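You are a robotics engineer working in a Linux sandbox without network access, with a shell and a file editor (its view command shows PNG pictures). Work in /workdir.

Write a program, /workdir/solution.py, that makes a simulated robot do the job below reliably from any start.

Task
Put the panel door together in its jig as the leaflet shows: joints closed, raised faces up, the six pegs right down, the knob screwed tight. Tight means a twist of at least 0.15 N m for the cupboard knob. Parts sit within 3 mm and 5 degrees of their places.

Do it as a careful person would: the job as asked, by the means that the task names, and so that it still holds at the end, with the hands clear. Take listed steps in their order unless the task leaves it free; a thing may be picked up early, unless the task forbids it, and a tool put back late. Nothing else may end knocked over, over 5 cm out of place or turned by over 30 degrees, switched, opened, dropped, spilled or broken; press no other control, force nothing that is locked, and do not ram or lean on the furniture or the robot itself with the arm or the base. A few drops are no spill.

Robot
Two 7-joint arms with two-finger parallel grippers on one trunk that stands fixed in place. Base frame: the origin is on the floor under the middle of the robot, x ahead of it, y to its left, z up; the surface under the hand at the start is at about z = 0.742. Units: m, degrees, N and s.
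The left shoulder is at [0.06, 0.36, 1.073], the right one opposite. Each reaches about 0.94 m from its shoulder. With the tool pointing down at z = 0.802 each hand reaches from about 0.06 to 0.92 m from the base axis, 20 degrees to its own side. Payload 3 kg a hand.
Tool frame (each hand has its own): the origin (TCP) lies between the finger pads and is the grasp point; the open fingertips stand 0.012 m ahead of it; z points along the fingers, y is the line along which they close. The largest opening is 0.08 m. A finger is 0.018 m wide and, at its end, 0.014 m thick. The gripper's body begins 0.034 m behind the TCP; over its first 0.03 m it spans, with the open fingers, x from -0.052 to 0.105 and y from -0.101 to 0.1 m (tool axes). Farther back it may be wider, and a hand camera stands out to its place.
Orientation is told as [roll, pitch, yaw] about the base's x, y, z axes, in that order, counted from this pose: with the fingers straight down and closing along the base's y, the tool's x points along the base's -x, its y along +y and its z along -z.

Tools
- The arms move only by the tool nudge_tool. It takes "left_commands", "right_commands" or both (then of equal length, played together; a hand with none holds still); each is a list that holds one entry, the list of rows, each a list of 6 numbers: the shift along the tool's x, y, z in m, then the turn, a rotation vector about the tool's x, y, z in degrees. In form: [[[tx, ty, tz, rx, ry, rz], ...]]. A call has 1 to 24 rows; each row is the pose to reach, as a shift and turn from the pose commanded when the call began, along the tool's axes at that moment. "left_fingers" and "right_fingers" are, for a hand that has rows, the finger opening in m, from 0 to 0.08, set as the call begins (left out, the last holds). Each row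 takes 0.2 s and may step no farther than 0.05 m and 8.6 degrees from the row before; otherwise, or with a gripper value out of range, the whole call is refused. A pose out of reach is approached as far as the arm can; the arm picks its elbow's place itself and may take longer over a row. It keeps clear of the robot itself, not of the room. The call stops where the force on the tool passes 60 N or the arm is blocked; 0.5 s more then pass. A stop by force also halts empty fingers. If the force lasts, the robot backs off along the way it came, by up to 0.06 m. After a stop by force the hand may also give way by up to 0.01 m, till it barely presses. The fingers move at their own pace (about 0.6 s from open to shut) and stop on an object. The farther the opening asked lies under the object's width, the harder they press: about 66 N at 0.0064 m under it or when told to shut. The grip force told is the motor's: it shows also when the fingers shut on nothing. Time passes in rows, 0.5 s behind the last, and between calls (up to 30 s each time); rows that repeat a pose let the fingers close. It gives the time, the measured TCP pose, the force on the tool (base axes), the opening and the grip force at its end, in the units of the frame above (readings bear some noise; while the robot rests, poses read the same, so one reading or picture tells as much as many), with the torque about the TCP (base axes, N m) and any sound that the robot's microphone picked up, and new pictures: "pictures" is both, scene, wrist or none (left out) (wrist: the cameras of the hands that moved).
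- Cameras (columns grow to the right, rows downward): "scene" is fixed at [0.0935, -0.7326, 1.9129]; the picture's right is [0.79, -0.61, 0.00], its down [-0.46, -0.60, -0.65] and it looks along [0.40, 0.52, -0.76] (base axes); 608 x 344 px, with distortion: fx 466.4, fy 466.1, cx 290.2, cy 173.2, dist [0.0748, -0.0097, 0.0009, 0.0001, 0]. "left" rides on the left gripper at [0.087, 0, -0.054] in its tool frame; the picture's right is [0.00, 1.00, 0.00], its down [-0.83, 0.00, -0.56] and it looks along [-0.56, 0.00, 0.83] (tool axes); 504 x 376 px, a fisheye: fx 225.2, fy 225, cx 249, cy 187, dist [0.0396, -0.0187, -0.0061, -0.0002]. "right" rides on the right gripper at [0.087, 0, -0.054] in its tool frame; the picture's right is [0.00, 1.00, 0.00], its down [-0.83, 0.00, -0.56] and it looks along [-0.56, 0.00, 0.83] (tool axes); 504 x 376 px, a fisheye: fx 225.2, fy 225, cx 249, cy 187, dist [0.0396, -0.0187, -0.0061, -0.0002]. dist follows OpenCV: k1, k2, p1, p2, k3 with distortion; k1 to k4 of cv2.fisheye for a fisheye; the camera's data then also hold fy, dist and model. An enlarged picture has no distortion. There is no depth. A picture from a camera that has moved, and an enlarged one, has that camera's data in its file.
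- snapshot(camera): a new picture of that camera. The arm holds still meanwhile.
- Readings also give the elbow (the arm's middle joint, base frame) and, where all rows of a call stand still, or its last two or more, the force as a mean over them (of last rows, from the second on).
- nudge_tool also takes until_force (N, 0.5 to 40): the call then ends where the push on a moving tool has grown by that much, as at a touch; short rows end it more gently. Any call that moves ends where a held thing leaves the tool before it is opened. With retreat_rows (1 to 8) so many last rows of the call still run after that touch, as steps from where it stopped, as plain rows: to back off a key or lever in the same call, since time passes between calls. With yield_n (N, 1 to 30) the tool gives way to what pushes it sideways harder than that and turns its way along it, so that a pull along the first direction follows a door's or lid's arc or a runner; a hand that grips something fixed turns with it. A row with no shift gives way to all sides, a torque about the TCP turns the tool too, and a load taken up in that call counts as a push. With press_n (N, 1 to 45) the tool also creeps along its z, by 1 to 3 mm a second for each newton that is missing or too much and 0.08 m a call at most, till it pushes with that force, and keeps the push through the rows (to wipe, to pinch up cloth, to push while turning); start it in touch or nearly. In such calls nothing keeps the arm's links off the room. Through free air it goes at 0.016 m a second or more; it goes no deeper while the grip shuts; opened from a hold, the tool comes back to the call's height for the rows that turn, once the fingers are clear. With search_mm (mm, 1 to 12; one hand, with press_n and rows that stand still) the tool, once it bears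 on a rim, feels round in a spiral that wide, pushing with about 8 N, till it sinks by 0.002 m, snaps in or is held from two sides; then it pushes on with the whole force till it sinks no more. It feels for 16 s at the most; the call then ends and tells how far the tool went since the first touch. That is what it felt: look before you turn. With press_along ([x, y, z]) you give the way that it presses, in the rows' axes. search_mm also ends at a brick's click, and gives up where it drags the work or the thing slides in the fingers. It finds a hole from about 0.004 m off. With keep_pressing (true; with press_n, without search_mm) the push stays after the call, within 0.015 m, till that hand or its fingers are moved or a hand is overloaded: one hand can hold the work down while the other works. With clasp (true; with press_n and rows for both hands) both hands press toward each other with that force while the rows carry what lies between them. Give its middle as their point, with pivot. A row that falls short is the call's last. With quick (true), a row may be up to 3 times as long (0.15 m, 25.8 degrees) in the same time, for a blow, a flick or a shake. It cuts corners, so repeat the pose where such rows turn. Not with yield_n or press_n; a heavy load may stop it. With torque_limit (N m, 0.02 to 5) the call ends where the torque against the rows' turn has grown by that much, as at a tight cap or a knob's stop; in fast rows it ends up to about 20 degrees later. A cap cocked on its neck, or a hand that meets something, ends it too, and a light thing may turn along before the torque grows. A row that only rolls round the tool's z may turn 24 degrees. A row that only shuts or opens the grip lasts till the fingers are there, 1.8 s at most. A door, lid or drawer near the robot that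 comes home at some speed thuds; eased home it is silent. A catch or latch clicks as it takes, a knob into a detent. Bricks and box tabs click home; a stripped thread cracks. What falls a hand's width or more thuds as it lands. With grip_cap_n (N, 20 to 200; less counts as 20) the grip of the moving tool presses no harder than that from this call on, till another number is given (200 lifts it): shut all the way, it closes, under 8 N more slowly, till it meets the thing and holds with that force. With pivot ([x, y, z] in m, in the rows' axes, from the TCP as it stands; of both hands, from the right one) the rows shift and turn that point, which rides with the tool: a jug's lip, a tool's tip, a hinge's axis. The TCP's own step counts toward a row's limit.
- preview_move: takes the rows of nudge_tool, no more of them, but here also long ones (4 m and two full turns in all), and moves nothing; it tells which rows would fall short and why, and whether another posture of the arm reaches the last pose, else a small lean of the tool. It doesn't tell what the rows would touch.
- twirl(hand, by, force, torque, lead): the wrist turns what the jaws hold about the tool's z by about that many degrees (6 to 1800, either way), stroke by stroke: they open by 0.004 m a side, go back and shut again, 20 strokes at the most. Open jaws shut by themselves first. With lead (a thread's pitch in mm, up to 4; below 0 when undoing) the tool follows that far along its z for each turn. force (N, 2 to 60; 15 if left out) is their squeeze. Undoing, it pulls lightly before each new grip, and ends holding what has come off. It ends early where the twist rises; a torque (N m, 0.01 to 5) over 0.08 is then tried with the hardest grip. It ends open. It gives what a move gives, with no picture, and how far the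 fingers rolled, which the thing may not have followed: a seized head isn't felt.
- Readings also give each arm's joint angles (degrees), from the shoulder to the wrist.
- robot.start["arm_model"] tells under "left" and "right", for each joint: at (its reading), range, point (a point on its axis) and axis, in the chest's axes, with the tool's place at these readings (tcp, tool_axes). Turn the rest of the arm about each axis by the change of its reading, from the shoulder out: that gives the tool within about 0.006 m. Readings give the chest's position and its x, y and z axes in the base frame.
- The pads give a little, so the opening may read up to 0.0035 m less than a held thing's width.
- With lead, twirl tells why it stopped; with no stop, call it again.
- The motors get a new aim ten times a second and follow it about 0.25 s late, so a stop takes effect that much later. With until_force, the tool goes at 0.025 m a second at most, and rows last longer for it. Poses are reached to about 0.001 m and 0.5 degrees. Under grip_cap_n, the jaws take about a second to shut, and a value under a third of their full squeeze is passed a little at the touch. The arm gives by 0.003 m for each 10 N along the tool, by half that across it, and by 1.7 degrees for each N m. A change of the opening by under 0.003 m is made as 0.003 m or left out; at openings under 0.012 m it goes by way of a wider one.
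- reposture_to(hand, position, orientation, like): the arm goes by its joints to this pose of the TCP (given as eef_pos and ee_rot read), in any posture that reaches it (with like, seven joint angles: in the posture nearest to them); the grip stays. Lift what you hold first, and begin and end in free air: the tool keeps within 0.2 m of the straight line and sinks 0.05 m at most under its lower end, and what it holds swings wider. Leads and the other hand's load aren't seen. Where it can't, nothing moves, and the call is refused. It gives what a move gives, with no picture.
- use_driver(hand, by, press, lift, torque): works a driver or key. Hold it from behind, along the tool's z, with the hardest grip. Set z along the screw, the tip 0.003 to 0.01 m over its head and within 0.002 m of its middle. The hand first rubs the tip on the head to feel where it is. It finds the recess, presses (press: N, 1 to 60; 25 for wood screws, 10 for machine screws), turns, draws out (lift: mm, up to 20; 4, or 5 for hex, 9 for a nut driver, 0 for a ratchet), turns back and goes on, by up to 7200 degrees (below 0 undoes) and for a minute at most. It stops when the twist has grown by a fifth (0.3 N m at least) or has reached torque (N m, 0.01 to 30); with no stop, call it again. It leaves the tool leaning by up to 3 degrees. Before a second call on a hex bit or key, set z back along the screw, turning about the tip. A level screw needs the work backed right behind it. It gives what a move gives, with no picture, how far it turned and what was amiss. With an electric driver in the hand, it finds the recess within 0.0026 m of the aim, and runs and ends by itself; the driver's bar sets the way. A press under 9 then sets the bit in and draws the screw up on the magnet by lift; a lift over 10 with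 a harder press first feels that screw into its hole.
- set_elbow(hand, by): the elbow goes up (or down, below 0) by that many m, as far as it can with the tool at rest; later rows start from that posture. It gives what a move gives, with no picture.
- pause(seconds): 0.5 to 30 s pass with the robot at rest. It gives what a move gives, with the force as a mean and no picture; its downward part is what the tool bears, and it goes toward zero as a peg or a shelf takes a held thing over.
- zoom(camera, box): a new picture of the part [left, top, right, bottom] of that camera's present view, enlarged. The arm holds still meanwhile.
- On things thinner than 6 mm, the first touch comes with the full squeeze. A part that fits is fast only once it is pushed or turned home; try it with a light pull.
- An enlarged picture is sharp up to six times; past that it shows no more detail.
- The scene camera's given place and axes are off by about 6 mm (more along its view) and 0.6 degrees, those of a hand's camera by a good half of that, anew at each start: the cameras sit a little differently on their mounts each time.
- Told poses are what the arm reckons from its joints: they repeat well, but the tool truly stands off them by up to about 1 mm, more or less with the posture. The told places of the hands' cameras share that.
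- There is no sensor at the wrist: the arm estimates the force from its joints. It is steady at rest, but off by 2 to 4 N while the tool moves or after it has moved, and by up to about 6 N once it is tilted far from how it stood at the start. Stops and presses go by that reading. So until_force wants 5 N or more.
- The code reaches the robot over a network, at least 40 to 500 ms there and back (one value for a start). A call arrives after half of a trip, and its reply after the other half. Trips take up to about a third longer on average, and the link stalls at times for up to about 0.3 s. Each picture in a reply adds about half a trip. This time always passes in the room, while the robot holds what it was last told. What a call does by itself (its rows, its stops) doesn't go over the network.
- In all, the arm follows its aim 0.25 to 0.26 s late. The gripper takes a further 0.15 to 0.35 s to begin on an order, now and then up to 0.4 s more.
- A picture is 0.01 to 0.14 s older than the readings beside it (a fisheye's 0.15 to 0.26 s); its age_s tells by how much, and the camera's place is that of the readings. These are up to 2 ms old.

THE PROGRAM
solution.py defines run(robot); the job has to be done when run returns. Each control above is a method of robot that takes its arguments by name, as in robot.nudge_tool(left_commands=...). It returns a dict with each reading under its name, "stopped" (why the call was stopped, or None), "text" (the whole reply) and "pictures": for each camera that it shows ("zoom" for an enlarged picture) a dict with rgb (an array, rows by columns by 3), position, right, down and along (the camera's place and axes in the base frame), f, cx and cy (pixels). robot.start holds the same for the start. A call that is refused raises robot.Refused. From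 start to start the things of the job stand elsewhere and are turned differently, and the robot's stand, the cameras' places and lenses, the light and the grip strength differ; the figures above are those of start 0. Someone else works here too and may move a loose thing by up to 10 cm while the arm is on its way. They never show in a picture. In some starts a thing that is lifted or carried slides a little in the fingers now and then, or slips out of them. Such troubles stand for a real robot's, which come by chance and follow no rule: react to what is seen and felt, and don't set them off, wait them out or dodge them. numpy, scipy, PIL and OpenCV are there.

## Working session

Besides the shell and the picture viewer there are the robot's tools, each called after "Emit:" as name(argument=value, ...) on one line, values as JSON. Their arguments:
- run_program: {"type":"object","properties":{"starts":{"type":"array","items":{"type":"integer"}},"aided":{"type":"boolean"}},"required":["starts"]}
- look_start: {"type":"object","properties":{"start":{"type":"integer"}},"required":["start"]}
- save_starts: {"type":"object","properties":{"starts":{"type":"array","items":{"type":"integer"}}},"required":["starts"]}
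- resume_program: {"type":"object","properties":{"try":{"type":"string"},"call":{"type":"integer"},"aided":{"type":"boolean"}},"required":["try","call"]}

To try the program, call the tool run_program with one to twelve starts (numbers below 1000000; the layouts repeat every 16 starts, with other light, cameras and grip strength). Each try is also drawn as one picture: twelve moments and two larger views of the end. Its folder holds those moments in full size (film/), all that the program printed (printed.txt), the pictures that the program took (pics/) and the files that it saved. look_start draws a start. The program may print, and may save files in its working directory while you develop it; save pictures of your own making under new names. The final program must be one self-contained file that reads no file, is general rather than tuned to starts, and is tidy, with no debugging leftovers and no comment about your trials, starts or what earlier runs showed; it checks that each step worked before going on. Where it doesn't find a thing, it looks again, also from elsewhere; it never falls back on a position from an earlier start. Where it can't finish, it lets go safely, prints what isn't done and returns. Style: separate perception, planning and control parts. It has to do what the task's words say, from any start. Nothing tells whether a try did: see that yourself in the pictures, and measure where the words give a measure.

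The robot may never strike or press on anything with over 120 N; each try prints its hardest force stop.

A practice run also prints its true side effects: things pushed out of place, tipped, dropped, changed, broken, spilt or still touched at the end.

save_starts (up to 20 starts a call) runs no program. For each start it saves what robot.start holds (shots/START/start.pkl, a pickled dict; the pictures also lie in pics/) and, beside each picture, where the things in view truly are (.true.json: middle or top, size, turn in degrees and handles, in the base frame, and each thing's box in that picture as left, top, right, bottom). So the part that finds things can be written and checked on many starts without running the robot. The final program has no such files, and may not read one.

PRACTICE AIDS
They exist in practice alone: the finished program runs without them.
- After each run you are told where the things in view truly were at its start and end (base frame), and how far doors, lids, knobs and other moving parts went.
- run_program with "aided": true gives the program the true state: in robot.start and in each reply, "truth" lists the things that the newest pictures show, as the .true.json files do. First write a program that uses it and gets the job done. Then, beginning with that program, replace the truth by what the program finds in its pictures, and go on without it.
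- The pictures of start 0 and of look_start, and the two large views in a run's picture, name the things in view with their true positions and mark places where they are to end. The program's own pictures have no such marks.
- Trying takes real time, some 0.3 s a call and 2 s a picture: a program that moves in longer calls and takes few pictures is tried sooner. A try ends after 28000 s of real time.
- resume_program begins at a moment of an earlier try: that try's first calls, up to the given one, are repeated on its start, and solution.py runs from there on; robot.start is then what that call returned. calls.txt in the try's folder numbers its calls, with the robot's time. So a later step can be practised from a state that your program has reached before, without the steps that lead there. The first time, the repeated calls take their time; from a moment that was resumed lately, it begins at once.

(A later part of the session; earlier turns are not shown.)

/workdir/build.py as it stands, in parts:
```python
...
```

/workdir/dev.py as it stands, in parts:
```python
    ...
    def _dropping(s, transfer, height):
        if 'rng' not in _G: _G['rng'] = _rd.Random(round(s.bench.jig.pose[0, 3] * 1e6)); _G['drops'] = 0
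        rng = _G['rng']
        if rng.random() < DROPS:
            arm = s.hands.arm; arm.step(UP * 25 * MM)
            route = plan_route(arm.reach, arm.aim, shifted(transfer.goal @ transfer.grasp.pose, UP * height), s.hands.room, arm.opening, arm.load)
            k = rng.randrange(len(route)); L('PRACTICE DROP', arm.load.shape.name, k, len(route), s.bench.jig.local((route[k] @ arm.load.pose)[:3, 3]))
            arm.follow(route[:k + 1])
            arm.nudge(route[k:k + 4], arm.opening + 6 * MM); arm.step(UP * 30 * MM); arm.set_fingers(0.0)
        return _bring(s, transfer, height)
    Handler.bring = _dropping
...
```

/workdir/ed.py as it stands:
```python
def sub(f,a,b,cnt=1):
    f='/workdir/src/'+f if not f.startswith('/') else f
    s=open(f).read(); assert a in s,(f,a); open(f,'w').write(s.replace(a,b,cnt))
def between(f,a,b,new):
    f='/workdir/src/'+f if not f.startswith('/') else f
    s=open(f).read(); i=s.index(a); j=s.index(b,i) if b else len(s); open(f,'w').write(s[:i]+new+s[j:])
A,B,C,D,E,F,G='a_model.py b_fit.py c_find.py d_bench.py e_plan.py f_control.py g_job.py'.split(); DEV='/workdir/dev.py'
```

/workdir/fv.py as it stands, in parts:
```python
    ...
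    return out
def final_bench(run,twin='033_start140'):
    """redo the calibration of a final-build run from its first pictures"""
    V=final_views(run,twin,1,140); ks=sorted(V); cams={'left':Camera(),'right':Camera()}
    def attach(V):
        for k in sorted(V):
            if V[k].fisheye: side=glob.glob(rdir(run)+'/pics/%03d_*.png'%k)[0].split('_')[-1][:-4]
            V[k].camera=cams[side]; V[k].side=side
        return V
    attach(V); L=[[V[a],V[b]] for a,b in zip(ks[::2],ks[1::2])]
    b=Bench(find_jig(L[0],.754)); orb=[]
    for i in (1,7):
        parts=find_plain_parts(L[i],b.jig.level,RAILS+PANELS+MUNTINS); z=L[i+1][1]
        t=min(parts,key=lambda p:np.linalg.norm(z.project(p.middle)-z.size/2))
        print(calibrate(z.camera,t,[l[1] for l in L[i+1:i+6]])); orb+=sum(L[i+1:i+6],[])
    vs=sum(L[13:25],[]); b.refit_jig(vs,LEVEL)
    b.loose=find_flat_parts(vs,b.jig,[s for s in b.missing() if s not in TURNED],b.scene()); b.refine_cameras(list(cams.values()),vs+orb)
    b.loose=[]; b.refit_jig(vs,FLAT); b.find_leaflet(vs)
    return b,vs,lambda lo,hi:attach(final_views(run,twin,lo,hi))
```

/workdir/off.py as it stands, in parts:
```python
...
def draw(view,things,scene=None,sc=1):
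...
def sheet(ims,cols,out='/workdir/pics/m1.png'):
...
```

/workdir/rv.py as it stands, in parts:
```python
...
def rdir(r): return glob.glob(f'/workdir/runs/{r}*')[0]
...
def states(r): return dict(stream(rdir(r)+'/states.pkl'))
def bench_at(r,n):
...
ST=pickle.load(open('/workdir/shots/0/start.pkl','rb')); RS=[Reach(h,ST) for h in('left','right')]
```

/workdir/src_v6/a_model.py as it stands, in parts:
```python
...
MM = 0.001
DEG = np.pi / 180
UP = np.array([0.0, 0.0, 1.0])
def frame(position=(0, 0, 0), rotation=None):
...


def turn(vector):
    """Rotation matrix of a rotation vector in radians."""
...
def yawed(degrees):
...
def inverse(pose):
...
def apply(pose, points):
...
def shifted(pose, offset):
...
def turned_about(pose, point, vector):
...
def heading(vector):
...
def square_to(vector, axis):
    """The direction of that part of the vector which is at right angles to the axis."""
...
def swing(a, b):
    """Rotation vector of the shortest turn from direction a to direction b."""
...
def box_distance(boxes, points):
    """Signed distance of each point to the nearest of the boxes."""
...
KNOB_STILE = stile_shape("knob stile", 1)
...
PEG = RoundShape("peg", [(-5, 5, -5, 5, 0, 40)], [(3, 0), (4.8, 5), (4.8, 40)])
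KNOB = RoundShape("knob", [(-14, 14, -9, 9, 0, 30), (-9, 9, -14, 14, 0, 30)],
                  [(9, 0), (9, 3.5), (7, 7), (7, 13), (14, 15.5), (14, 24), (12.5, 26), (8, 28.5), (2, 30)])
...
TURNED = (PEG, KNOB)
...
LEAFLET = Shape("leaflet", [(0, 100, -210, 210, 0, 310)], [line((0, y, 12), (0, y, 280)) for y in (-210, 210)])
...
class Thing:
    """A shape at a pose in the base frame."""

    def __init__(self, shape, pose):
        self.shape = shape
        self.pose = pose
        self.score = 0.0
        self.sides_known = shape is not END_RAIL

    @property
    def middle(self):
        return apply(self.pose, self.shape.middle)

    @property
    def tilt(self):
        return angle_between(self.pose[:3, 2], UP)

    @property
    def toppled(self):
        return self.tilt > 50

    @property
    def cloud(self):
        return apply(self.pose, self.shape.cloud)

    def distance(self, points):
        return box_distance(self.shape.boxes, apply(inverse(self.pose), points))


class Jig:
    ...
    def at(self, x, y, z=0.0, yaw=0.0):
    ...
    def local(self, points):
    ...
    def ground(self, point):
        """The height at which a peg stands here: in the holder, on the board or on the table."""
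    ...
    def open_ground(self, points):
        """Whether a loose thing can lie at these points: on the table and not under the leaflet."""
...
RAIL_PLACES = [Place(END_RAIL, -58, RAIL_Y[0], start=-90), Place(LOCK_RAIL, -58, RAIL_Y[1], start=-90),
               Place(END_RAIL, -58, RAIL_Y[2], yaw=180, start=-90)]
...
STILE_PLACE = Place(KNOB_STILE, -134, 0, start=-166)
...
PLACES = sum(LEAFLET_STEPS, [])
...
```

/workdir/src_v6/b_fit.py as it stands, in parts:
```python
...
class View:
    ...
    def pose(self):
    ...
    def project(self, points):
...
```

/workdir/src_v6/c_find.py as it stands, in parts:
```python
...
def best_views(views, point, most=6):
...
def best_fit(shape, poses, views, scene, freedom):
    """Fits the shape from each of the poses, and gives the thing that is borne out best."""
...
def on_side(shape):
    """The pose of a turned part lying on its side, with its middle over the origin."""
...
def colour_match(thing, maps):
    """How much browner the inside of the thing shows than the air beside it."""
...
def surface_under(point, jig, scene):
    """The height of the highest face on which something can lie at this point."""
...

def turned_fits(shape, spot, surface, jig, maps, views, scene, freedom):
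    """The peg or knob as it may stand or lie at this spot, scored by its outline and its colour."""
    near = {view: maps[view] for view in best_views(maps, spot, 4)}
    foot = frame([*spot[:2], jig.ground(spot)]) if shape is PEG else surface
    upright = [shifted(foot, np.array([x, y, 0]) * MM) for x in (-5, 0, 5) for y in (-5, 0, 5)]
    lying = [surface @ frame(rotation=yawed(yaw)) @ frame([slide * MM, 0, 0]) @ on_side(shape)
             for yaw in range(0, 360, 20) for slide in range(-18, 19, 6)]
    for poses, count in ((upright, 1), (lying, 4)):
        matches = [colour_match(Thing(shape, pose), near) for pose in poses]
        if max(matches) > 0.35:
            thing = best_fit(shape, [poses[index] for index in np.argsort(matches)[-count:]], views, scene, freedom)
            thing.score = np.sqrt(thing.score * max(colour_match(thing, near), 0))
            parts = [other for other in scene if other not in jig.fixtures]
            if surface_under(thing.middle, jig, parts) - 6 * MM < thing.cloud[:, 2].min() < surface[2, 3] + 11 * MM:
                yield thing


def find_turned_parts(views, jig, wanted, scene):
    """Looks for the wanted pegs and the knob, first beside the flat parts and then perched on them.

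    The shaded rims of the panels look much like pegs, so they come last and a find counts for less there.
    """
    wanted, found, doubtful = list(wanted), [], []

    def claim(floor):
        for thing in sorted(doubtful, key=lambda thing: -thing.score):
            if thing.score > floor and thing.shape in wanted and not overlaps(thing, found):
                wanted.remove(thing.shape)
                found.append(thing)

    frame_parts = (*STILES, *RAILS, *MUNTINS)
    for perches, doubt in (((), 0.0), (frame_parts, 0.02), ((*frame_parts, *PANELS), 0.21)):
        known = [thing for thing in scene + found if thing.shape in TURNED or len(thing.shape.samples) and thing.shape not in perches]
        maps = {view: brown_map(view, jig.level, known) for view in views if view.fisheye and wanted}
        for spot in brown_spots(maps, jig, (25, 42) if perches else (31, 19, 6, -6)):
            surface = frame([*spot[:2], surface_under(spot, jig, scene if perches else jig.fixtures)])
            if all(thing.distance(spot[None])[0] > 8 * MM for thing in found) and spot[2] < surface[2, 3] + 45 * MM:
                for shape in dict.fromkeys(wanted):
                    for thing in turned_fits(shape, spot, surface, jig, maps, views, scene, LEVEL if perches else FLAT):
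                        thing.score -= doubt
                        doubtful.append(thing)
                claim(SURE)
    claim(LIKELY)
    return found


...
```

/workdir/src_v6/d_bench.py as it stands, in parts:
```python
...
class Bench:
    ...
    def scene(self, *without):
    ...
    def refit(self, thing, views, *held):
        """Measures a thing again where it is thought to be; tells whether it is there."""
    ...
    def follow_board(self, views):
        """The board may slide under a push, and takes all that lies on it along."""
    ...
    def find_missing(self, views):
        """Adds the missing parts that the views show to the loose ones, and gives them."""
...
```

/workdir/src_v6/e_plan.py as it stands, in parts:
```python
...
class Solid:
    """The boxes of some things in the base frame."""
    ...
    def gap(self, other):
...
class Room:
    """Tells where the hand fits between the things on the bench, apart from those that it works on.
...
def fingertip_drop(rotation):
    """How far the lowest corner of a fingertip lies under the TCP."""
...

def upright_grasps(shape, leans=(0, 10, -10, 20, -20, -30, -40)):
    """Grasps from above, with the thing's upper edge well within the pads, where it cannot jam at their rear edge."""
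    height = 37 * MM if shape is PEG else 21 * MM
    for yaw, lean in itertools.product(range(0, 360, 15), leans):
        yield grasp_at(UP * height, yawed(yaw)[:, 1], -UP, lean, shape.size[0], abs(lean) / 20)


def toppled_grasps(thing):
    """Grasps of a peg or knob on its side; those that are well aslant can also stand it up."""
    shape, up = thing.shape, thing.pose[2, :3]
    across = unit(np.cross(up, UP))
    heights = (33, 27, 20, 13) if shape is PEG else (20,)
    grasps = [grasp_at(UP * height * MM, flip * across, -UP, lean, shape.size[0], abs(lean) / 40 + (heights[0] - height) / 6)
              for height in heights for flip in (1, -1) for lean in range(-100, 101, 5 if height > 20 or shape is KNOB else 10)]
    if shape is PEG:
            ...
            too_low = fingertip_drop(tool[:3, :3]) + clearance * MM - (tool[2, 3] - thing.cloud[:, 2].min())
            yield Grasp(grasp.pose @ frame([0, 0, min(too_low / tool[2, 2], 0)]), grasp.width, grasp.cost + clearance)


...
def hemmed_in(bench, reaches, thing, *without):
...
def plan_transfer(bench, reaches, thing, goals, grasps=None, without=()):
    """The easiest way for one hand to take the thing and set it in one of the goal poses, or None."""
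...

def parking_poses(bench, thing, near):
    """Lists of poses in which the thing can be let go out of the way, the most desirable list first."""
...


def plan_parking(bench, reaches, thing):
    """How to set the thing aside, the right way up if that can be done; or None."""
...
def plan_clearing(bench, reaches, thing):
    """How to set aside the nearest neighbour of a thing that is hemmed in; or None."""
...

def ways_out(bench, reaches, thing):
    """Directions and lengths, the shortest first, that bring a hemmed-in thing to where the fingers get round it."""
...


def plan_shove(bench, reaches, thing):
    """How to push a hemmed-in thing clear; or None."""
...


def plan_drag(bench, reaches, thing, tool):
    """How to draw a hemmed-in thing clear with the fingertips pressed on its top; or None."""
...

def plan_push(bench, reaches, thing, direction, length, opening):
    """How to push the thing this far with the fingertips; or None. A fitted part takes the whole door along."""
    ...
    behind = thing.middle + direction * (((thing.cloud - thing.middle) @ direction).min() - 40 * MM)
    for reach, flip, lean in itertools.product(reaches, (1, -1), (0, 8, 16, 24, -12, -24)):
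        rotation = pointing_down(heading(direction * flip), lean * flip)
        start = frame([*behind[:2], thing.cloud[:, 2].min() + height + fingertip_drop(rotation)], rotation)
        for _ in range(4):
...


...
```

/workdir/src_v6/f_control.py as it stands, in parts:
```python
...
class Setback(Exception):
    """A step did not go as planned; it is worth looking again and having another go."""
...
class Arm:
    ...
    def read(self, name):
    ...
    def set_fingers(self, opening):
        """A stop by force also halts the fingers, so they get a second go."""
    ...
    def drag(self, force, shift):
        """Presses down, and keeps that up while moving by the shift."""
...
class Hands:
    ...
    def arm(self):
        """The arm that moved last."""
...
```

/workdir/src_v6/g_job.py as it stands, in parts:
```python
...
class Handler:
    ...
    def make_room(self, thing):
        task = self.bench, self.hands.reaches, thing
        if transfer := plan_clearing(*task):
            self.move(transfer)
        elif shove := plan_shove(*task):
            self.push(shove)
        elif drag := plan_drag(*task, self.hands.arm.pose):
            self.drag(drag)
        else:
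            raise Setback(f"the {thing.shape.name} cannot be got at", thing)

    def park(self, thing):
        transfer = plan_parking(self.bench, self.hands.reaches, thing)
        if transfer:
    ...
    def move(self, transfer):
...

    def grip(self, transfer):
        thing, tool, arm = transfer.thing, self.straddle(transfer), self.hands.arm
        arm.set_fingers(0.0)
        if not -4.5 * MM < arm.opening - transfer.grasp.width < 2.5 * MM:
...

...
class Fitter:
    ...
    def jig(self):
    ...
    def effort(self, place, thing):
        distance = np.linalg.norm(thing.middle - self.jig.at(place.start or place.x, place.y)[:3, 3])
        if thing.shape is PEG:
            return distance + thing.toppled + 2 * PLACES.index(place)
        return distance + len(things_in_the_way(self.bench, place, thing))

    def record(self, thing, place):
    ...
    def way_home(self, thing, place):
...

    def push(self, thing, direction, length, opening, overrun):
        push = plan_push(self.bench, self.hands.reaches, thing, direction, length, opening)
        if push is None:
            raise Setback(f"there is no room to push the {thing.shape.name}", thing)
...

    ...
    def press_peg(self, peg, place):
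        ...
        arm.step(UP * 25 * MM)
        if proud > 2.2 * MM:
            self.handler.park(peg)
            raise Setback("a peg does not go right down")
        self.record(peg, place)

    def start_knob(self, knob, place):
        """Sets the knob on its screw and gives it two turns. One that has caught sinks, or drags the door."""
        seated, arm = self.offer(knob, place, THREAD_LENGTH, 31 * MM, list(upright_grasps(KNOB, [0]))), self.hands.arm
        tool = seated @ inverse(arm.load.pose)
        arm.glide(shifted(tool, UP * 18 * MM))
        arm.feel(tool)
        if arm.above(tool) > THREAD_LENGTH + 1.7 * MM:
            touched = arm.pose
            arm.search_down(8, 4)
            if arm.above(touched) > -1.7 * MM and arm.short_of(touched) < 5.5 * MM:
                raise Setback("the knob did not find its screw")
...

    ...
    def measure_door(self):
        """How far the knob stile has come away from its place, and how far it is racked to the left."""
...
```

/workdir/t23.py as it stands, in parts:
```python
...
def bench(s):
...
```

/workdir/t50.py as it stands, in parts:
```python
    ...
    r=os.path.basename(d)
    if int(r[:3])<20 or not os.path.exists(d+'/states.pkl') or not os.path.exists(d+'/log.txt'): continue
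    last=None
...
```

```bash
cd /workdir && sed -n '91,$p' dev.py | cut -c1-260; python - <<'E'
exec(open('ed.py').read())
# peg grip
between(E,'def upright_grasps','    for yaw, lean in itertools.product(range(0, 360, 15)','''def upright_grasps(shape, leans=(0, 10, -10, 20, -20, -30, -40)):
    """Grasps from above: the knob round its bulge, a peg by its head with the front half of the pads."""
    height = 39 * MM if shape is PEG else 21 * MM
''')
sub(G,'''        arm.set_fingers(0.0)
        if not -4.5''','''        if thing.shape is PEG:
            arm.set_fingers(transfer.grasp.width + 3.5 * MM)
        arm.set_fingers(0.0)
        if not -4.5''')
sub(G,'''    def grip(self, transfer):
''','''    def grip(self, transfer):
        """Takes hold of the thing. On a peg the fingers shut from close by, so that they meet it gently."""
''')
# aslant pegs
between(C,'def turned_fits','def find_turned_parts','''def leaning_poses(spot, ground):
    """Poses of a peg that passes through the spot and leans in a hole or against an edge."""
    for yaw, tilt in itertools.product(range(0, 360, 30), (15, 45, 65, 115, 135)):
        rotation = yawed(yaw) @ turn([0, tilt * DEG, 0])
        foot = ground - (PEG.cloud @ rotation[2]).min()
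        along = np.clip((spot[2] - foot) / rotation[2, 2], 5 * MM, PEG.height - 5 * MM)
        yield frame([*(spot - along * rotation[:, 2])[:2], foot], rotation)


def turned_fits(shape, spot, surface, jig, maps, views, scene, freedom):
    """The peg or knob as it may stand, lie or lean at this spot, scored by its outline and its colour."""
    near = {view: maps[view] for view in best_views(maps, spot, 4)}
    foot = frame([*spot[:2], jig.ground(spot)]) if shape is PEG else surface
    upright = [shifted(foot, np.array([x, y, 0]) * MM) for x in (-5, 0, 5) for y in (-5, 0, 5)]
    lying = [surface @ frame(rotation=yawed(yaw)) @ frame([slide * MM, 0, 0]) @ on_side(shape)
             for yaw in range(0, 360, 20) for slide in range(-18, 19, 6)]
    leaning = list(leaning_poses(spot, jig.ground(spot))) if shape is PEG else []
    for poses, count, free, doubt in ((upright, 1, freedom, 0), (lying, 4, freedom, 0), (leaning, 4, RESTING, 0.1)):
        matches = [colour_match(Thing(shape, pose), near) for pose in poses]
        if max(matches, default=0) > 0.35 + doubt:
            thing = best_fit(shape, [poses[index] for index in np.argsort(matches)[-count:]], views, scene, free)
            thing.score = np.sqrt(thing.score * max(colour_match(thing, near), 0)) - doubt
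            parts = [other for other in scene if other not in jig.fixtures]
            if surface_under(thing.middle, jig, parts) - 6 * MM < thing.cloud[:, 2].min() < surface[2, 3] + 11 * MM:
                yield thing


''')
E
grep -n "^FLAT\|^FREE\|^LEVEL\|^SURE\|^LIKELY" -B1 src/b_fit.py; sed -n '/^def fit/,/^def support/p' src/b_fit.py
```

```text
        return _bring(s, transfer, height)
    Handler.bring = _dropping
if SKIP:
    LEAFLET_STEPS[1:4] = []
_persist = persist
def persist(action, done, recover):
    b = _G['hands'].bench
    if not (b and b.loose + list(b.fitted) and (done() or not b.open_places() and action.__name__ != 'square_up')): _persist(action, done, recover)
_run = run
def run(robot):
    r = _Rob(robot); t0 = _tm.time()
    if RESUME:
        st = _pk.loads(RESUME)
        r.start['arm_model'] = st['model']
        r.start.update(robot.pause(seconds=0.5)); _G['n'] = RESUME_N + 1
        r.start['pictures'] = {h: {'position': np.zeros(3)} for h in ('left', 'right')}
        def stock(s):
            def mk(d):
                t = Thing(_SH[d[0]], d[1]); t.sides_known = d[2]; return t
            b = s.hands.bench = Bench(Jig(st['jig'])); b.hinge.pose = st['hinge']
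            if st.get('leaflet', (0,))[0]: b.leaflet = Thing(LEAFLET, st['leaflet'][1])
            b.loose = [mk(d) for d in st['loose']]; b.fitted = {PLACES[i]: mk(d) for i, d in st['fitted'].items()}
            b.tries.update({PLACES[i]: n for i, n in st.get('line_ups', {}).items()})
            for a in s.hands.arms: a.camera.correction, a.lens = st['cams'][a.side]
            s.hands.arms.sort(key=lambda a: st['order'].index(a.side))
            return b
        Scout.take_stock = stock
    try: (EXPERIMENT or _run)(r)
    except _Stop: print('stopped early')
    except Exception: L(_tb.format_exc()); print(_tb.format_exc()[-300:])
    b = _G['hands'].bench
    print('fitted', b and len(b.fitted), 'calls', _G['n'], 'sim', round(_G['t']), 'real', round(_tm.time() - t0))
4-
5:FREE = np.diag([10 * MM] * 3 + [15 * DEG] * 3)
6:LEVEL = FREE * [1, 1, 1, 0, 0, 1]
7:FLAT = FREE * [1, 1, 0, 0, 0, 1]
8:LEVEL_PLAY = 10 * MM
def fit(things, views, scene, freedom, reaches=(4 * MM, 2 * MM, MM), cameras=()):
    """Moves the things till their edges meet those seen.

    The columns of freedom are the shifts and turns that a thing may make, at their likely size.
    Cameras that are given are corrected as well, and the things may then all rise or sink together.
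    """
    slots = {item: 6 * index + np.arange(6) for index, item in enumerate([*things, *cameras])}
    total = np.concatenate([np.zeros(6 * len(things)), *(camera.correction / MOUNT_PLAY for camera in cameras), [0]])
    for reach in reaches:
        terms = []
        for thing, view in itertools.product(things, views):
            scan = EdgeScan(view, thing, scene, 1.5 * reach)
            if len(scan.points):
                jacobian, unknowns = scan.motion(thing.middle) @ freedom, slots[thing]
                if cameras:
                    mount = -scan.motion(view.eye) @ np.kron(np.eye(2), view.told[:3, :3]) * MOUNT_PLAY
                    jacobian = np.hstack([jacobian, mount, scan.directions[:, 2:] * LEVEL_PLAY])
                    unknowns = np.r_[unknowns, slots[view.camera], -1]
                terms.append((scan, jacobian, unknowns))
        change = likeliest_change(terms, total, reach)
        total += change
        for thing in things:
            twist = freedom @ change[slots[thing]]
            thing.pose = shifted(turned_about(thing.pose, thing.middle, twist[3:]), twist[:3] + UP * change[-1] * LEVEL_PLAY)
        for camera in cameras:
            camera.correction = total[slots[camera]] * MOUNT_PLAY


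def likeliest_change(terms, total, reach):
    """Robust least squares: the change of the unknowns, each likely to be within 1, that lays the edges on those seen."""
    change = np.zeros(len(total))
    for spread in reach * np.array([0.8, 0.6, 0.45, 0.3]):
        normal, pull = np.eye(len(total)), -(total + change)
        for scan, jacobian, unknowns in terms:
            expected = jacobian @ change[unknowns]
            offset, strength = scan.match(expected, spread)
            miss = offset - expected
            weight = saturated(strength) * np.where(scan.outline, 1, 0.25) / scan.noise ** 2
            weight /= (1 + (miss / np.maximum(1.5 * spread, 2 * scan.noise)) ** 2) ** 2
            normal[np.ix_(unknowns, unknowns)] += jacobian.T @ (jacobian * weight[:, None])
            pull[unknowns] += jacobian.T @ (weight * miss)
        change += np.linalg.solve(normal, pull)
    return change


def support(thing, views, scene):
```

```bash
cd /workdir && sed -i 's/(leaning, 4, RESTING, 0.1)/(leaning, 4, FREE, 0.1)/' src/c_find.py && cat > t1.py <<'E'
exec(open('fv.py').read())
b,vs,get=final_bench('038_start7017')
t0=time.time(); b.find_missing(vs); print(time.time()-t0)
for t in b.loose[10:]: print(t.shape.name,round(t.score,2),b.jig.local(t.pose[:3,3]),round(t.tilt))
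jig=b.jig
for p in PLACES[:12]: b.fitted[p]=Thing(p.shape,jig.at(p.x,p.y,p.z,p.yaw))
L0=[t for t in b.loose if t.shape is KNOB or t.shape is PEG and jig.local(t.middle)[1]>350]
ims=[]
for lo,hi in ((494,506),(507,549),(629,641),(642,679),(797,810)):
    b.loose=list(L0); V=get(lo,hi); vs=list(V.values()); t0=time.time()
    T=b.find_missing(vs); print(lo,len(vs),round(time.time()-t0))
    for u in T: print('  ',u.shape.name,round(u.score,2),b.jig.local(u.pose[:3,3]),round(u.tilt))
    for v in best_views([v for v in vs if not v.fisheye],jig.at(20,261)[:3,3],3):
        c=(v.size-v.project(jig.at(20,261,20)[:3,3])).astype(int)*2; im=np.pad(draw(v,T,sc=2),((120,120),(120,120),(0,0))); ims.append(im[c[1]:c[1]+240,c[0]:c[0]+240])
sheet(ims,6)
E
python t1.py
```

```text
0.891219010494327
0.8799949381978067
28.454080820083618
knob 0.85 [-226.86 -207.48    0.  ] 0
peg 0.85 [ 29.18 404.21   0.  ] 0
peg 0.77 [ 10.35 260.92   2.  ] 0
peg 0.78 [-31.56 302.84   2.  ] 0
peg 0.75 [-31.56 260.43   2.  ] 0
peg 0.75 [ 10.5  303.09   2.  ] 0
peg 0.87 [-38.81 385.82   0.  ] 0
494 8 3
   peg 0.78 [ 13.13 261.27   5.62] 17
   peg 0.86 [-31.85 302.74   2.  ] 0
507 24 4
   peg 0.71 [-32.13 302.5    2.  ] 0
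   peg 0.71 [ 12.83 260.92   4.79] 16
629 8 3
   peg 0.74 [ 13.63 259.52   6.14] 22
   peg 0.75 [ 52.36 265.39   1.35] 51
642 24 19
   peg 0.71 [ 13.61 258.28   6.42] 24
   peg 0.72 [ 51.98 265.36   1.69] 51
797 2 9
   peg 0.65 [ 19.79 265.89  27.46] 128
   peg 0.59 [  6.75 129.53  63.1 ] 146
```

View /workdir/pics/m1.png

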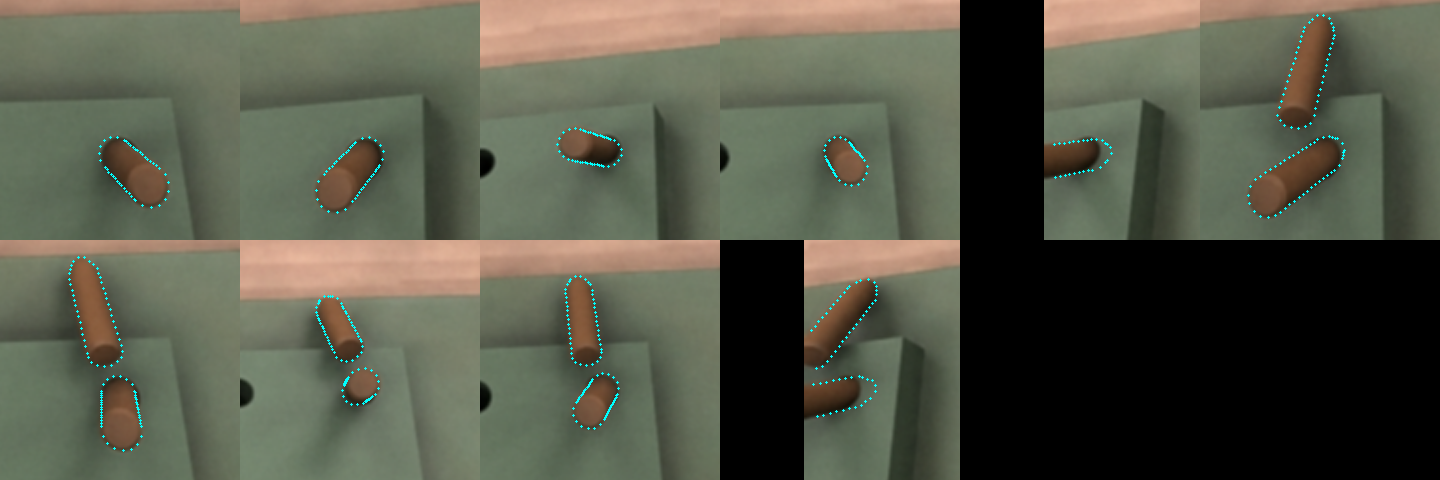

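```bash
cd /workdir && python - <<'E'
exec(open('ed.py').read())
sub(A,'''    def distance(self, points):
        return box_distance(self.shape.boxes, apply(inverse(self.pose), points))
''','''    @property
    def foot(self):
        """The middle of what it rests on."""
        cloud = self.cloud
        lowest = cloud[:, 2].min()
        return np.array([*cloud[cloud[:, 2] < lowest + 2 * MM, :2].mean(0), lowest])

    def distance(self, points):
        return box_distance(self.shape.boxes, apply(inverse(self.pose), points))
''')
between(E,'def ways_out','def plan_shove','''def settled(thing, shift):
    """The thing as it comes to lie once it has been shifted clear of what props it up."""
    axis = thing.pose[:3, 2]
    level = Thing(thing.shape, turned_about(thing.pose, thing.middle, swing(axis, UP if thing.tilt < 35 else square_to(axis, UP))))
    return Thing(thing.shape, shifted(level.pose, shift + UP * (thing.foot - level.foot)))


def ways_out(bench, reaches, thing):
    """Directions and lengths, the shortest first, that bring a hemmed-in thing to where the fingers get round it."""
    jig, others = bench.jig, Solid(bench.scene(thing))
    least_gap = min(others.gap(Solid([thing])), 3 * MM) - MM
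    yaw = heading(thing.pose[:3, 2 if thing.toppled else 0])
    for length, way in itertools.product(np.array([25, 50, 75, 100]) * MM, (0, 90, 180, 270, 45, 135, 225, 315)):
        direction = yawed(yaw + way)[:, 0]
        path = [Thing(thing.shape, shifted(thing.pose, direction * part)) for part in np.linspace(0, length, 5)]
        end = settled(thing, direction * length)
        beyond = end.middle + 20 * MM * direction
        if (jig.ground(beyond) == jig.ground(thing.foot) and jig.open_ground(beyond)
                and others.gap(Solid(path)) > least_gap and not hemmed_in(bench, reaches, end, thing)):
            yield direction, length


''')
between(E,'def plan_push','    for reach, flip, lean in itertools.product(reaches, (1, -1), (0, 8','''def plan_push(bench, reaches, thing, direction, length, opening, aside=0 * UP):
    """How to push the thing this far with the fingertips, set this much aside of its middle; or None.

    A fitted part takes the whole door along.
    """
    room, solid, options = Room(bench, thing), Solid([thing]), []
    way_past_others, height = (0.0, 8 * MM) if thing in bench.fitted.values() else (length, 5 * MM)
    behind = thing.middle + aside + direction * (((thing.cloud - thing.middle) @ direction).min() - 40 * MM)
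    level = max(thing.foot[2] + height, bench.jig.ground(behind + direction * 30 * MM) + 3 * MM)
''')
sub(E,"thing.cloud[:, 2].min() + height + fingertip_drop(rotation)","level + fingertip_drop(rotation)")
for f in (C,E): sub(f,"thing.cloud[:, 2].min()","thing.foot[2]",9)
sub(G,'''    def push(self, thing, direction, length, opening, overrun):
        push = plan_push(self.bench, self.hands.reaches, thing, direction, length, opening)
''','''    def push(self, thing, direction, length, opening, overrun, aside=0 * UP):
        push = plan_push(self.bench, self.hands.reaches, thing, direction, length, opening, aside)
''')
between(G,'''        if proud > 2.2 * MM:''','''    def start_knob''','''        if proud > 2.2 * MM:
            self.close_joint(peg, place)
            raise Setback("a peg does not go right down")
        self.record(peg, place)

    def close_joint(self, peg, place):
        """A peg stops on a tenon that is not home: pushes in line with its rail, every other time with the peg drawn out."""
        self.pushes[place] += 1
        if self.pushes[place] % 2 == 0:
            self.handler.park(peg)
        self.measure_door()
        stile = self.bench.fitted[STILE_PLACE]
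        self.push(stile, self.jig.inward, self.way_home(stile, STILE_PLACE), 0.0, 5 * MM, self.jig.leftward * place.y * MM)

''')
E
sed -n '/^def swing/,/^def /p' src/a_model.py; cat > t1.py <<'E'
exec(open('fv.py').read())
b,vs,get=final_bench('038_start7017'); jig=b.jig
for p in PLACES[:12]: b.fitted[p]=Thing(p.shape,jig.at(p.x,p.y,p.z,p.yaw))
b.loose=[Thing(KNOB,jig.at(-226.9,-207.5)),Thing(PEG,jig.at(29.2,404.2)),Thing(PEG,jig.at(-38.8,385.8))]
cams={v.side:v.camera.correction for v in vs}
def save(b,cams,run,n,order,tries={}):
    d=lambda t:(t.shape.name,t.pose,t.sides_known)
    lens={s:c[1] for s,c in list(states('033_start140').values())[0]['cams'].items()}
    st=dict(jig=b.jig.pose,hinge=b.hinge.pose,leaflet=(b.leaflet.shape is LEAFLET,b.leaflet.pose),loose=[d(t) for t in b.loose],fitted={PLACES.index(p):d(t) for p,t in b.fitted.items()},cams={s:(cams[s],lens[s]) for s in cams},line_ups=tries,order=order,model=ST['arm_model'])
    pickle.dump((n,st),open(rdir(run)+'/states.pkl','ab'))
L0=list(b.loose)
b.loose=L0+[Thing(PEG,jig.at(-31.6,302.8,2)),Thing(PEG,jig.at(16,130,10))]; save(b,cams,'038_start7017',421,['left','right'],{12:1})
b.loose=list(L0); T=b.find_missing(list(get(629,641).values())); save(b,cams,'038_start7017',590,['left','right'],{12:1})
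for t in T:
    print(round(t.tilt),hemmed_in(b,RS,t),bool(plan_transfer(b,RS,t,[jig.at(16,130,8)])), hemmed_in(b,RS,t,*T))
    print([(d.round(1),l) for d,l in itertools.islice(ways_out(b,RS,t),3)], bool(plan_shove(b,RS,t)))
b,vs,get=final_bench('038_start156'); jig=b.jig; b.find_missing(vs)
for p in PLACES[:8]: b.fitted[p]=Thing(p.shape,jig.at(p.x,p.y,p.z,p.yaw))
b.loose=[t for t in b.loose if t.shape in (*TURNED,KNOB_STILE)]; b.follow_board(list(get(404,405).values()))
T=b.find_missing(list(get(419,430).values())); save(b,{v.side:v.camera.correction for v in vs},'038_start156',381,['right','left'])
for t in T:
    print(round(t.tilt),t.score,jig.local(t.foot),hemmed_in(b,RS,t))
    print([(d.round(1),l) for d,l in itertools.islice(ways_out(b,RS,t),3)]); s=plan_shove(b,RS,t); print(s and (jig.local(s.start[:3,3]),s.direction,s.length))
E
python t1.py; sed -n 586,594p runs/038_start7017/calls.txt;  sed -n 379,383p runs/038_start156/calls.txt
```

```text
def swing(a, b):
    """Rotation vector of the shortest turn from direction a to direction b."""
    return unit(np.cross(a, b)) * angle_between(a, b) * DEG


def as_boxes(rows):
0.891219010494327
0.8799949381978067
22 False True False
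[(array([-1., -0.,  0.]), np.float64(0.025)), (array([-0.,  1.,  0.]), np.float64(0.025)), (array([-0.7,  0.7,  0. ]), np.float64(0.025))] False
51 True False True
[] False
0.8533773965785639
0.8980387522982209
16 0.7995857359764309 [  39.63 -473.45  -11.94] True
[(array([-0., -1.,  0.]), np.float64(0.025)), (array([ 1., -0.,  0.]), np.float64(0.025)), (array([ 0.7, -0.7,  0. ]), np.float64(0.025))]
(array([  29.26, -422.72,   15.  ]), array([-0.02, -1.  ,  0.  ]), np.float64(0.025))
586 1053.7 s snapshot
587 1054.0 s zoom
588 1085.5 s nudge_tool
589 1085.8 s snapshot
590 1086.2 s zoom
591 1088.4 s nudge_tool
592 1088.8 s snapshot
593 1089.2 s zoom
594 1091.6 s nudge_tool
379 777.6 s nudge_tool
380 778.1 s snapshot
381 778.7 s zoom
382 789.9 s nudge_tool
383 792.1 s nudge_tool
```

```bash
cd /workdir && python - <<'E'
exec(open('ed.py').read())
sub(E,'''    heights = (33, 27, 20, 13) if shape is PEG else (20,)
''','''    heights, toward_tips = ((33, 27, 20, 13), 8 * MM) if shape is PEG else ((20,), 0.0)
''')
sub(E,"min(too_low / tool[2, 2], 0)","min(too_low / tool[2, 2], -toward_tips)")
E
cat > t2.py <<'E'
exec(open('rv.py').read())
b=bench_at('038_start7017',590); jig=b.jig
for t in b.loose[3:]:
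    tr=plan_transfer(b,RS,t,[jig.at(16,130,8)]) or plan_parking(b,RS,t)
    print(round(t.tilt),hemmed_in(b,RS,t),tr and (tr.grasp.pose.round(3),jig.local(tr.goal[:3,3])), hemmed_in(b,RS,t,*b.loose[3:]))
b.loose.pop(3); tr=plan_transfer(b,RS,t,[jig.at(16,130,8)]) or plan_parking(b,RS,t); print(tr and (tr.grasp.pose.round(3),jig.local(tr.goal[:3,3])))
E
python t2.py; python build.py dev resume=038_start156:381 stop=9
```

```text
22 False (array([[-0.5 , -0.87,  0.  ,  0.  ],
       [-0.87,  0.5 ,  0.  ,  0.  ],
       [ 0.  ,  0.  , -1.  ,  0.04],
       [ 0.  ,  0.  ,  0.  ,  1.  ]]), array([ 16., 130.,   8.])) False
51 False (array([[ 0.64, -0.03,  0.77, -0.01],
       [-0.02, -1.  , -0.02,  0.  ],
       [ 0.77, -0.  , -0.64,  0.04],
       [ 0.  ,  0.  ,  0.  ,  1.  ]]), array([ 16., 130.,   8.])) False
(array([[ 0.64, -0.03,  0.77, -0.01],
       [-0.02, -1.  , -0.02,  0.  ],
       [ 0.77, -0.  , -0.64,  0.04],
       [ 0.  ,  0.  ,  0.  ,  1.  ]]), array([ 16., 130.,   8.]))
```

Emit:
resume_program(try="038_start156", call=381)

```text
start 156: the program ran to its end; ended at 953 s after 93 calls; force stops 0; side effects: none; picture: runs/043_start156/film.png
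truly, at the start (base frame, m): knob stile middle [0.505, -0.002, 0.768], turned -95.0 degrees; end rail middle [0.705, 0.536, 0.76], turned -80.0 degrees; lock rail middle [0.617, 0.389, 0.763], turned -93.0 degrees; end rail middle [0.598, 0.297, 0.763], turned -80.0 degrees; short raised panel middle [0.772, -0.152, 0.762], turned -82.0 degrees; short raised panel middle [0.65, -0.126, 0.762], turned 122.0 degrees; short muntin middle [0.667, 0.15, 0.763], turned -151.0 degrees; long raised panel middle [0.771, -0.371, 0.759], turned -170.0 degrees; long raised panel middle [0.719, -0.248, 0.762], turned 0.0 degrees; long muntin middle [0.67, -0.009, 0.763], turned 7.0 degrees; drawbore peg middle [0.751, 0.428, 0.775], turned -93.0 degrees; drawbore peg middle [0.749, 0.386, 0.775], turned -93.0 degrees; drawbore peg middle [0.72, 0.265, 0.773], turned 102.0 degrees; drawbore peg middle [0.79, 0.45, 0.773], turned -164.0 degrees; drawbore peg middle [0.791, 0.384, 0.775], turned -93.0 degrees; drawbore peg middle [0.789, 0.342, 0.775], turned -93.0 degrees
truly, at the end (base frame, m): knob stile middle [0.505, -0.002, 0.768], turned -95.0 degrees; end rail middle [0.703, -0.046, 0.763], turned 88.0 degrees; lock rail middle [0.71, 0.105, 0.763], turned -93.0 degrees; end rail middle [0.715, 0.214, 0.763], turned -93.0 degrees; short raised panel middle [0.676, 0.164, 0.762], turned -92.0 degrees; short raised panel middle [0.749, 0.16, 0.762], turned 87.0 degrees; short muntin middle [0.712, 0.162, 0.763], turned -93.0 degrees; long raised panel middle [0.67, 0.028, 0.762], turned -93.0 degrees; long raised panel middle [0.742, 0.025, 0.762], turned 87.0 degrees; long muntin middle [0.706, 0.028, 0.763], turned 87.0 degrees; drawbore peg middle [0.751, 0.428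, 0.775], turned -93.0 degrees; drawbore peg middle [0.749, 0.386, 0.775], turned -93.0 degrees; drawbore peg middle [0.747, 0.344, 0.775], turned 99.0 degrees; drawbore peg middle [0.79, 0.45, 0.773], turned -164.0 degrees; drawbore peg middle [0.791, 0.384, 0.775], turned -93.0 degrees; drawbore peg middle [0.789, 0.342, 0.775], turned -93.0 degrees
Setback: the long panel cannot be brought to its place.
Setback: the peg was not where it had been.
stopped early
fitted 9 calls 474 sim 951 real 119
```

```bash
cd /workdir && grep -v "joints" runs/043_start156/log.txt | cut -c1-170 | head -50; python build.py dev resume=038_start7017:421 stop=13
```

```text
[382 0s] LINE_UP long panel@[  29.9 -456.1   -6.3] yaw 91.3 tilt 16 s0.00 ->(-94,-57)
[382 0s] MAKE_ROOM long panel@[  29.9 -456.1   -6.3] yaw 91.3 tilt 16 s0.00
[385 789s]    feel False left [ 0.  -0.2 -0.5] F [-0.7  1.1  0.8]
[386 792s]    feel False left [ 0.7  0.  -0.4] F [0.5 2.8 0. ]
[388 794s] MAKE_ROOM long panel@[  30.4 -481.1   -6.3] yaw 91.3 tilt 16 s0.00
[391 802s]    feel False left [-0.1  0.3 -0.1] F [-0.4  1.  -0.3]
[392 804s]    feel False left [ 0.4  0.1 -0.1] F [-0.8  1.3 -0.4]
[394 807s] MAKE_ROOM long panel@[  55.  -480.6   -6.3] yaw 91.3 tilt 16 s0.00
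[397 813s]    feel False left [ 0.2 -0.3  0. ] F [ 0.2 -0.3 -1. ]
[398 815s]    feel False left [-0.3 -0.5 -0.1] F [ 0.6  0.9 -1.6]
[400 818s] MAKE_ROOM long panel@[  30.4 -481.1   -6.3] yaw 91.3 tilt 16 s0.00
[403 824s]    feel False left [ 0.1 -0.6  0.3] F [-0.8  1.3  0. ]
[404 827s]    feel False left [0.3 0.2 0.5] F [-1.8  1.7  0.1]
[406 829s] SETBACK the long panel cannot be brought to its place
[407 831s] FIND AGAIN ['long panel']
[423 849s]    found long panel@[  55.2 -467.5  -12.5] yaw -87.8 tilt 1 s0.82 
[423 849s] LINE_UP long panel@[  55.2 -467.5  -12.5] yaw -87.8 tilt 1 s0.82 ->(-94,-57)
[423 849s]    plan ('right', [0.0, 15.0, 15.0], 'lean', 0, 'open', 69, 'goal', [-175.0, -57.0, 0.0])
[426 859s]    refit long panel@[  55.4 -467.4  -12.5] yaw -87.7 tilt 1 s0.84 moved [0.3 0.1 0. ] [-0.   0.   0.1]
[428 865s]    feel False left [-0.4  0.2 -0.2] F [0.  1.8 0.1]
[432 875s]    feel False left [ 0.3  0.8 -0.7] F [-1.5 -0.6  2.4]
[437 882s]    refit peg@[-54.8 180.8   0. ] yaw 2.6 tilt 0 s0.06 moved [0. 0. 0.] [0. 0. 0.]
[437 882s]    refit long panel@[-175.  -59.    0.] yaw 0.1 tilt 0 s0.93 moved [-0. -2.  0.] [0.  0.  0.1]
[437 882s] FIND AGAIN ['peg']
[450 903s]    found peg@[-31.1 261.1   2. ] yaw 2.6 tilt 0 s0.75 
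[450 903s] SETBACK the peg was not where it had been
[451 908s] FIND AGAIN []
[451 908s] LINE_UP long panel@[-175.  -59.    0.] yaw 0.1 tilt 0 s0.93 ->(-94,-57)
[451 908s]    plan ('left', [0.0, 0.0, 15.0], 'lean', 0, 'open', 69, 'goal', [-175.0, -57.3, 0.0])
[454 913s]    refit long panel@[-175.1  -59.3    0. ] yaw 0.1 tilt 0 s0.90 moved [-0.  -0.3  0. ] [ 0.  0. -0.]
[456 919s]    feel False left [ 0.4 -0.6 -0.1] F [ 2.   0.7 -0.2]
[460 926s]    feel False left [-0.  -0.1 -1.2] F [-0.3  1.3  2. ]
[465 934s]    refit long panel@[-174.4  -58.1    0. ] yaw -0.1 tilt 0 s0.92 moved [ 0.6 -0.7  0. ] [ 0.   0.  -0.1]
[465 934s] PUSH_HOME long panel@[-174.4  -58.1    0. ] yaw -0.1 tilt 0 s0.92 ->(-94,-57)
[468 942s]    feel False left [-0.6  0.1 -0.1] F [ 0.9 -0.1  1.2]
[469 946s]    feel False left [ 0.4 -0.4  0.4] F [ 0.7 -0.4  1.8]
[474 951s]    refit long panel@[-93.8 -58.7   0. ] yaw -0.0 tilt 0 s0.94 moved [ 0.2 -0.7  0. ] [0.  0.  0.1]
[474 951s] DONE long panel@[-93.8 -58.7   0. ] yaw -0.0 tilt 0 s0.94
```

Emit:
resume_program(try="038_start7017", call=421)

```text
start 7017: the program ran to its end; ended at 801 s after 36 calls; force stops 0; side effects: none; picture: runs/044_start7017/film.png
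truly, at the start (base frame, m): knob stile middle [0.535, -0.022, 0.768], turned 136.0 degrees; end rail middle [0.539, 0.391, 0.763], turned 80.0 degrees; lock rail middle [0.531, 0.278, 0.763], turned -91.0 degrees; end rail middle [0.572, 0.171, 0.763], turned 110.0 degrees; short raised panel middle [0.68, -0.252, 0.762], turned -91.0 degrees; short raised panel middle [0.59, -0.251, 0.762], turned -91.0 degrees; short muntin middle [0.469, -0.321, 0.763], turned -7.0 degrees; long raised panel middle [0.738, -0.427, 0.762], turned 48.0 degrees; long raised panel middle [0.588, -0.385, 0.762], turned -91.0 degrees; long muntin middle [0.447, -0.464, 0.762], turned -132.0 degrees; drawbore peg middle [0.657, 0.363, 0.773], turned 81.0 degrees; drawbore peg middle [0.663, 0.28, 0.775], turned -91.0 degrees; drawbore peg middle [0.663, 0.238, 0.775], turned -91.0 degrees; drawbore peg middle [0.725, 0.38, 0.773], turned 37.0 degrees; drawbore peg middle [0.705, 0.279, 0.775], turned -91.0 degrees; drawbore peg middle [0.705, 0.237, 0.775], turned -91.0 degrees
truly, at the end (base frame, m): knob stile middle [0.553, -0.023, 0.768], turned -90.0 degrees; end rail middle [0.629, -0.154, 0.763], turned 90.0 degrees; lock rail middle [0.629, -0.004, 0.763], turned -90.0 degrees; end rail middle [0.629, 0.106, 0.763], turned -90.0 degrees; short raised panel middle [0.595, 0.053, 0.762], turned -90.0 degrees; short raised panel middle [0.666, 0.053, 0.762], turned -90.0 degrees; short muntin middle [0.63, 0.053, 0.763], turned 90.0 degrees; long raised panel middle [0.595, -0.08, 0.762], turned 90.0 degrees; long raised panel middle [0.666, -0.08, 0.762], turned -90.0 degrees; long muntin middle [0.63, -0.081, 0.763], turned -90.0 degrees; drawbore peg middle [0.657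, 0.363, 0.773], turned 81.0 degrees; drawbore peg middle [0.663, 0.28, 0.775], turned -91.0 degrees; drawbore peg middle [0.704, -0.004, 0.773], turned -103.0 degrees; drawbore peg middle [0.703, 0.106, 0.773], turned -105.0 degrees; drawbore peg middle [0.704, -0.154, 0.773], turned -93.0 degrees; cupboard knob middle [0.461, -0.228, 0.768], turned -162.0 degrees
Setback: the fingertips did not meet the peg.
stopped early
fitted 13 calls 457 sim 801 real 46
```

```bash
cd /workdir && grep -v "joints" runs/044_start7017/log.txt | cut -c1-200 | head -50
```

```text
[422 0s] PRESS_PEG peg@[ 16. 130.  10.] yaw 0.0 tilt 0 s0.00 ->(16,130)
[425 761s]    feel False left [-1.8 -0.3 -1.8] F [6.2 1.4 1.8]
[425 761s] SETBACK the fingertips did not meet the peg
[426 762s] FIND AGAIN ['peg']
[438 772s]    found peg@[ 13.4 130.9  11.2] yaw -151.0 tilt 19 s0.93 
[438 772s] START_PEG peg@[ 13.4 130.9  11.2] yaw -151.0 tilt 19 s0.93 ->(16,130)
[438 772s]    plan ('left', [0.0, 0.0, 39.0], 'lean', 0, 'open', 24, 'goal', [16.0, 130.0, 8.0])
[441 779s]    refit peg@[ 12.7 131.5  11.2] yaw -146.2 tilt 19 s0.94 moved [-0.7  0.6  0. ] [-0.  -0.   4.8]
[443 782s]    feel False left [-0.3 -0.7  1. ] F [1.6 0.3 0.6]
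[449 788s]    in hand peg [-0.4 -0.1  0.1] [ 0.5 -0.  -0. ] 0.73 width 8.9
[449 788s]    refit hinge stile@[15.3 -0.2  0. ] yaw 1.0 tilt 0 s0.97 moved [-2.7 -0.2  0. ] [0. 0. 1.]
[451 792s]    feel False left [ 0.4  0.4 -0.5] F [ 0.1 -0.8  0.8]
[453 794s] PRESS_PEG peg@[ 11.  129.7   8. ] yaw 1.0 tilt 0 s0.94 ->(16,130)
[456 800s]    feel True left [-0.6  0.3 -7. ] F [0.5 0.3 0.7]
[457 801s] DONE peg@[ 11.  129.7   0. ] yaw 1.0 tilt 0 s0.94
```

```bash
cd /workdir && python - <<'E'
exec(open('ed.py').read())
between(G,'''        if transfer := plan_clearing(*task):''','''    def park''','''        if transfer := plan_clearing(*task):
            return self.move(transfer)
        if shove := plan_shove(*task):
            self.push(shove)
        elif drag := plan_drag(*task, self.hands.arm.pose):
            self.drag(drag)
        else:
            raise Setback(f"the {thing.shape.name} cannot be got at", thing)
        thing.pose = settled(thing).pose

''')
sub(E,"def settled(thing, shift):","def settled(thing, shift=0 * UP):")
E
cat >> fv.py <<'E'
def save(b,cams,run,n,order,tries={}):
    d=lambda t:(t.shape.name,t.pose,t.sides_known)
    lens={s:c[1] for s,c in list(states('033_start140').values())[0]['cams'].items()}
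    st=dict(jig=b.jig.pose,hinge=b.hinge.pose,leaflet=(b.leaflet.shape is LEAFLET,b.leaflet.pose),loose=[d(t) for t in b.loose],fitted={PLACES.index(p):d(t) for p,t in b.fitted.items()},cams={s:(cams[s],lens[s]) for s in cams},line_ups=tries,order=order,model=ST['arm_model'])
    pickle.dump((n,st),open(rdir(run)+'/states.pkl','ab'))
E
cat > t1.py <<'E'
exec(open('fv.py').read())
b,vs,get=final_bench('038_start7017'); jig=b.jig; cams={v.side:v.camera.correction for v in vs}
b=bench_at('038_start7017',421)
V=get(380,465); ks=sorted(V)
w=lambda t:(jig.local(t.pose[:3,3]).round(1).tolist()[:2],round(heading(t.pose[:3,0])-heading(jig.inward),2),round(t.score,2))
for a,c in zip(ks[::2],ks[1::2]):
    vs=[V[a],V[c]]; out=[]
    for t in (b.hinge,*[b.fitted[p] for p in RAIL_PLACES],b.fitted[STILE_PLACE]):
        out.append(w(t) if b.refit(t,vs) else None)
    print(a,*out)
save(b,cams,'038_start7017',421,['left','right'],{12:1})
E
python t1.py | sed 's/np.float64//g'; python build.py dev resume=038_start7017:421 stop=13
```

```text
0.891219010494327
0.8799949381978067Traceback (most recent call last):
  File "/workdir/t1.py", line 4, in <module>
    V=get(380,465); ks=sorted(V)
  File "<string>", line 36, in <lambda>
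  File "<string>", line 17, in final_views
UnboundLocalError: cannot access local variable 'c' where it is not associated with a value
```

Emit:
resume_program(try="038_start7017", call=421)

```text
start 7017: the program ran to its end; ended at 764 s after 6 calls; force stops 0; side effects: none; picture: runs/045_start7017/film.png
truly, at the start (base frame, m): knob stile middle [0.535, -0.022, 0.768], turned 136.0 degrees; end rail middle [0.539, 0.391, 0.763], turned 80.0 degrees; lock rail middle [0.531, 0.278, 0.763], turned -91.0 degrees; end rail middle [0.572, 0.171, 0.763], turned 110.0 degrees; short raised panel middle [0.68, -0.252, 0.762], turned -91.0 degrees; short raised panel middle [0.59, -0.251, 0.762], turned -91.0 degrees; short muntin middle [0.469, -0.321, 0.763], turned -7.0 degrees; long raised panel middle [0.738, -0.427, 0.762], turned 48.0 degrees; long raised panel middle [0.588, -0.385, 0.762], turned -91.0 degrees; long muntin middle [0.447, -0.464, 0.762], turned -132.0 degrees; drawbore peg middle [0.657, 0.363, 0.773], turned 81.0 degrees; drawbore peg middle [0.663, 0.28, 0.775], turned -91.0 degrees; drawbore peg middle [0.663, 0.238, 0.775], turned -91.0 degrees; drawbore peg middle [0.725, 0.38, 0.773], turned 37.0 degrees; drawbore peg middle [0.705, 0.279, 0.775], turned -91.0 degrees; drawbore peg middle [0.705, 0.237, 0.775], turned -91.0 degrees
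truly, at the end (base frame, m): knob stile middle [0.551, -0.024, 0.768], turned -89.0 degrees; end rail middle [0.629, -0.154, 0.763], turned 90.0 degrees; lock rail middle [0.627, -0.004, 0.763], turned -90.0 degrees; end rail middle [0.626, 0.106, 0.763], turned -90.0 degrees; short raised panel middle [0.592, 0.053, 0.762], turned -89.0 degrees; short raised panel middle [0.663, 0.053, 0.762], turned -89.0 degrees; short muntin middle [0.628, 0.053, 0.763], turned 91.0 degrees; long raised panel middle [0.594, -0.081, 0.762], turned 91.0 degrees; long raised panel middle [0.665, -0.081, 0.762], turned -89.0 degrees; long muntin middle [0.63, -0.081, 0.763], turned -89.0 degrees; drawbore peg middle [0.657, 0.363, 0.773], turned 81.0 degrees; drawbore peg middle [0.663, 0.28, 0.775], turned -91.0 degrees; drawbore peg middle [0.701, -0.004, 0.773], turned -101.0 degrees; drawbore peg middle [0.725, 0.38, 0.773], turned 37.0 degrees; drawbore peg middle [0.696, 0.104, 0.784], turned -98.0 degrees; drawbore peg middle [0.704, -0.154, 0.773], turned -92.0 degrees
stopped early
fitted 13 calls 427 sim 764 real 12
```

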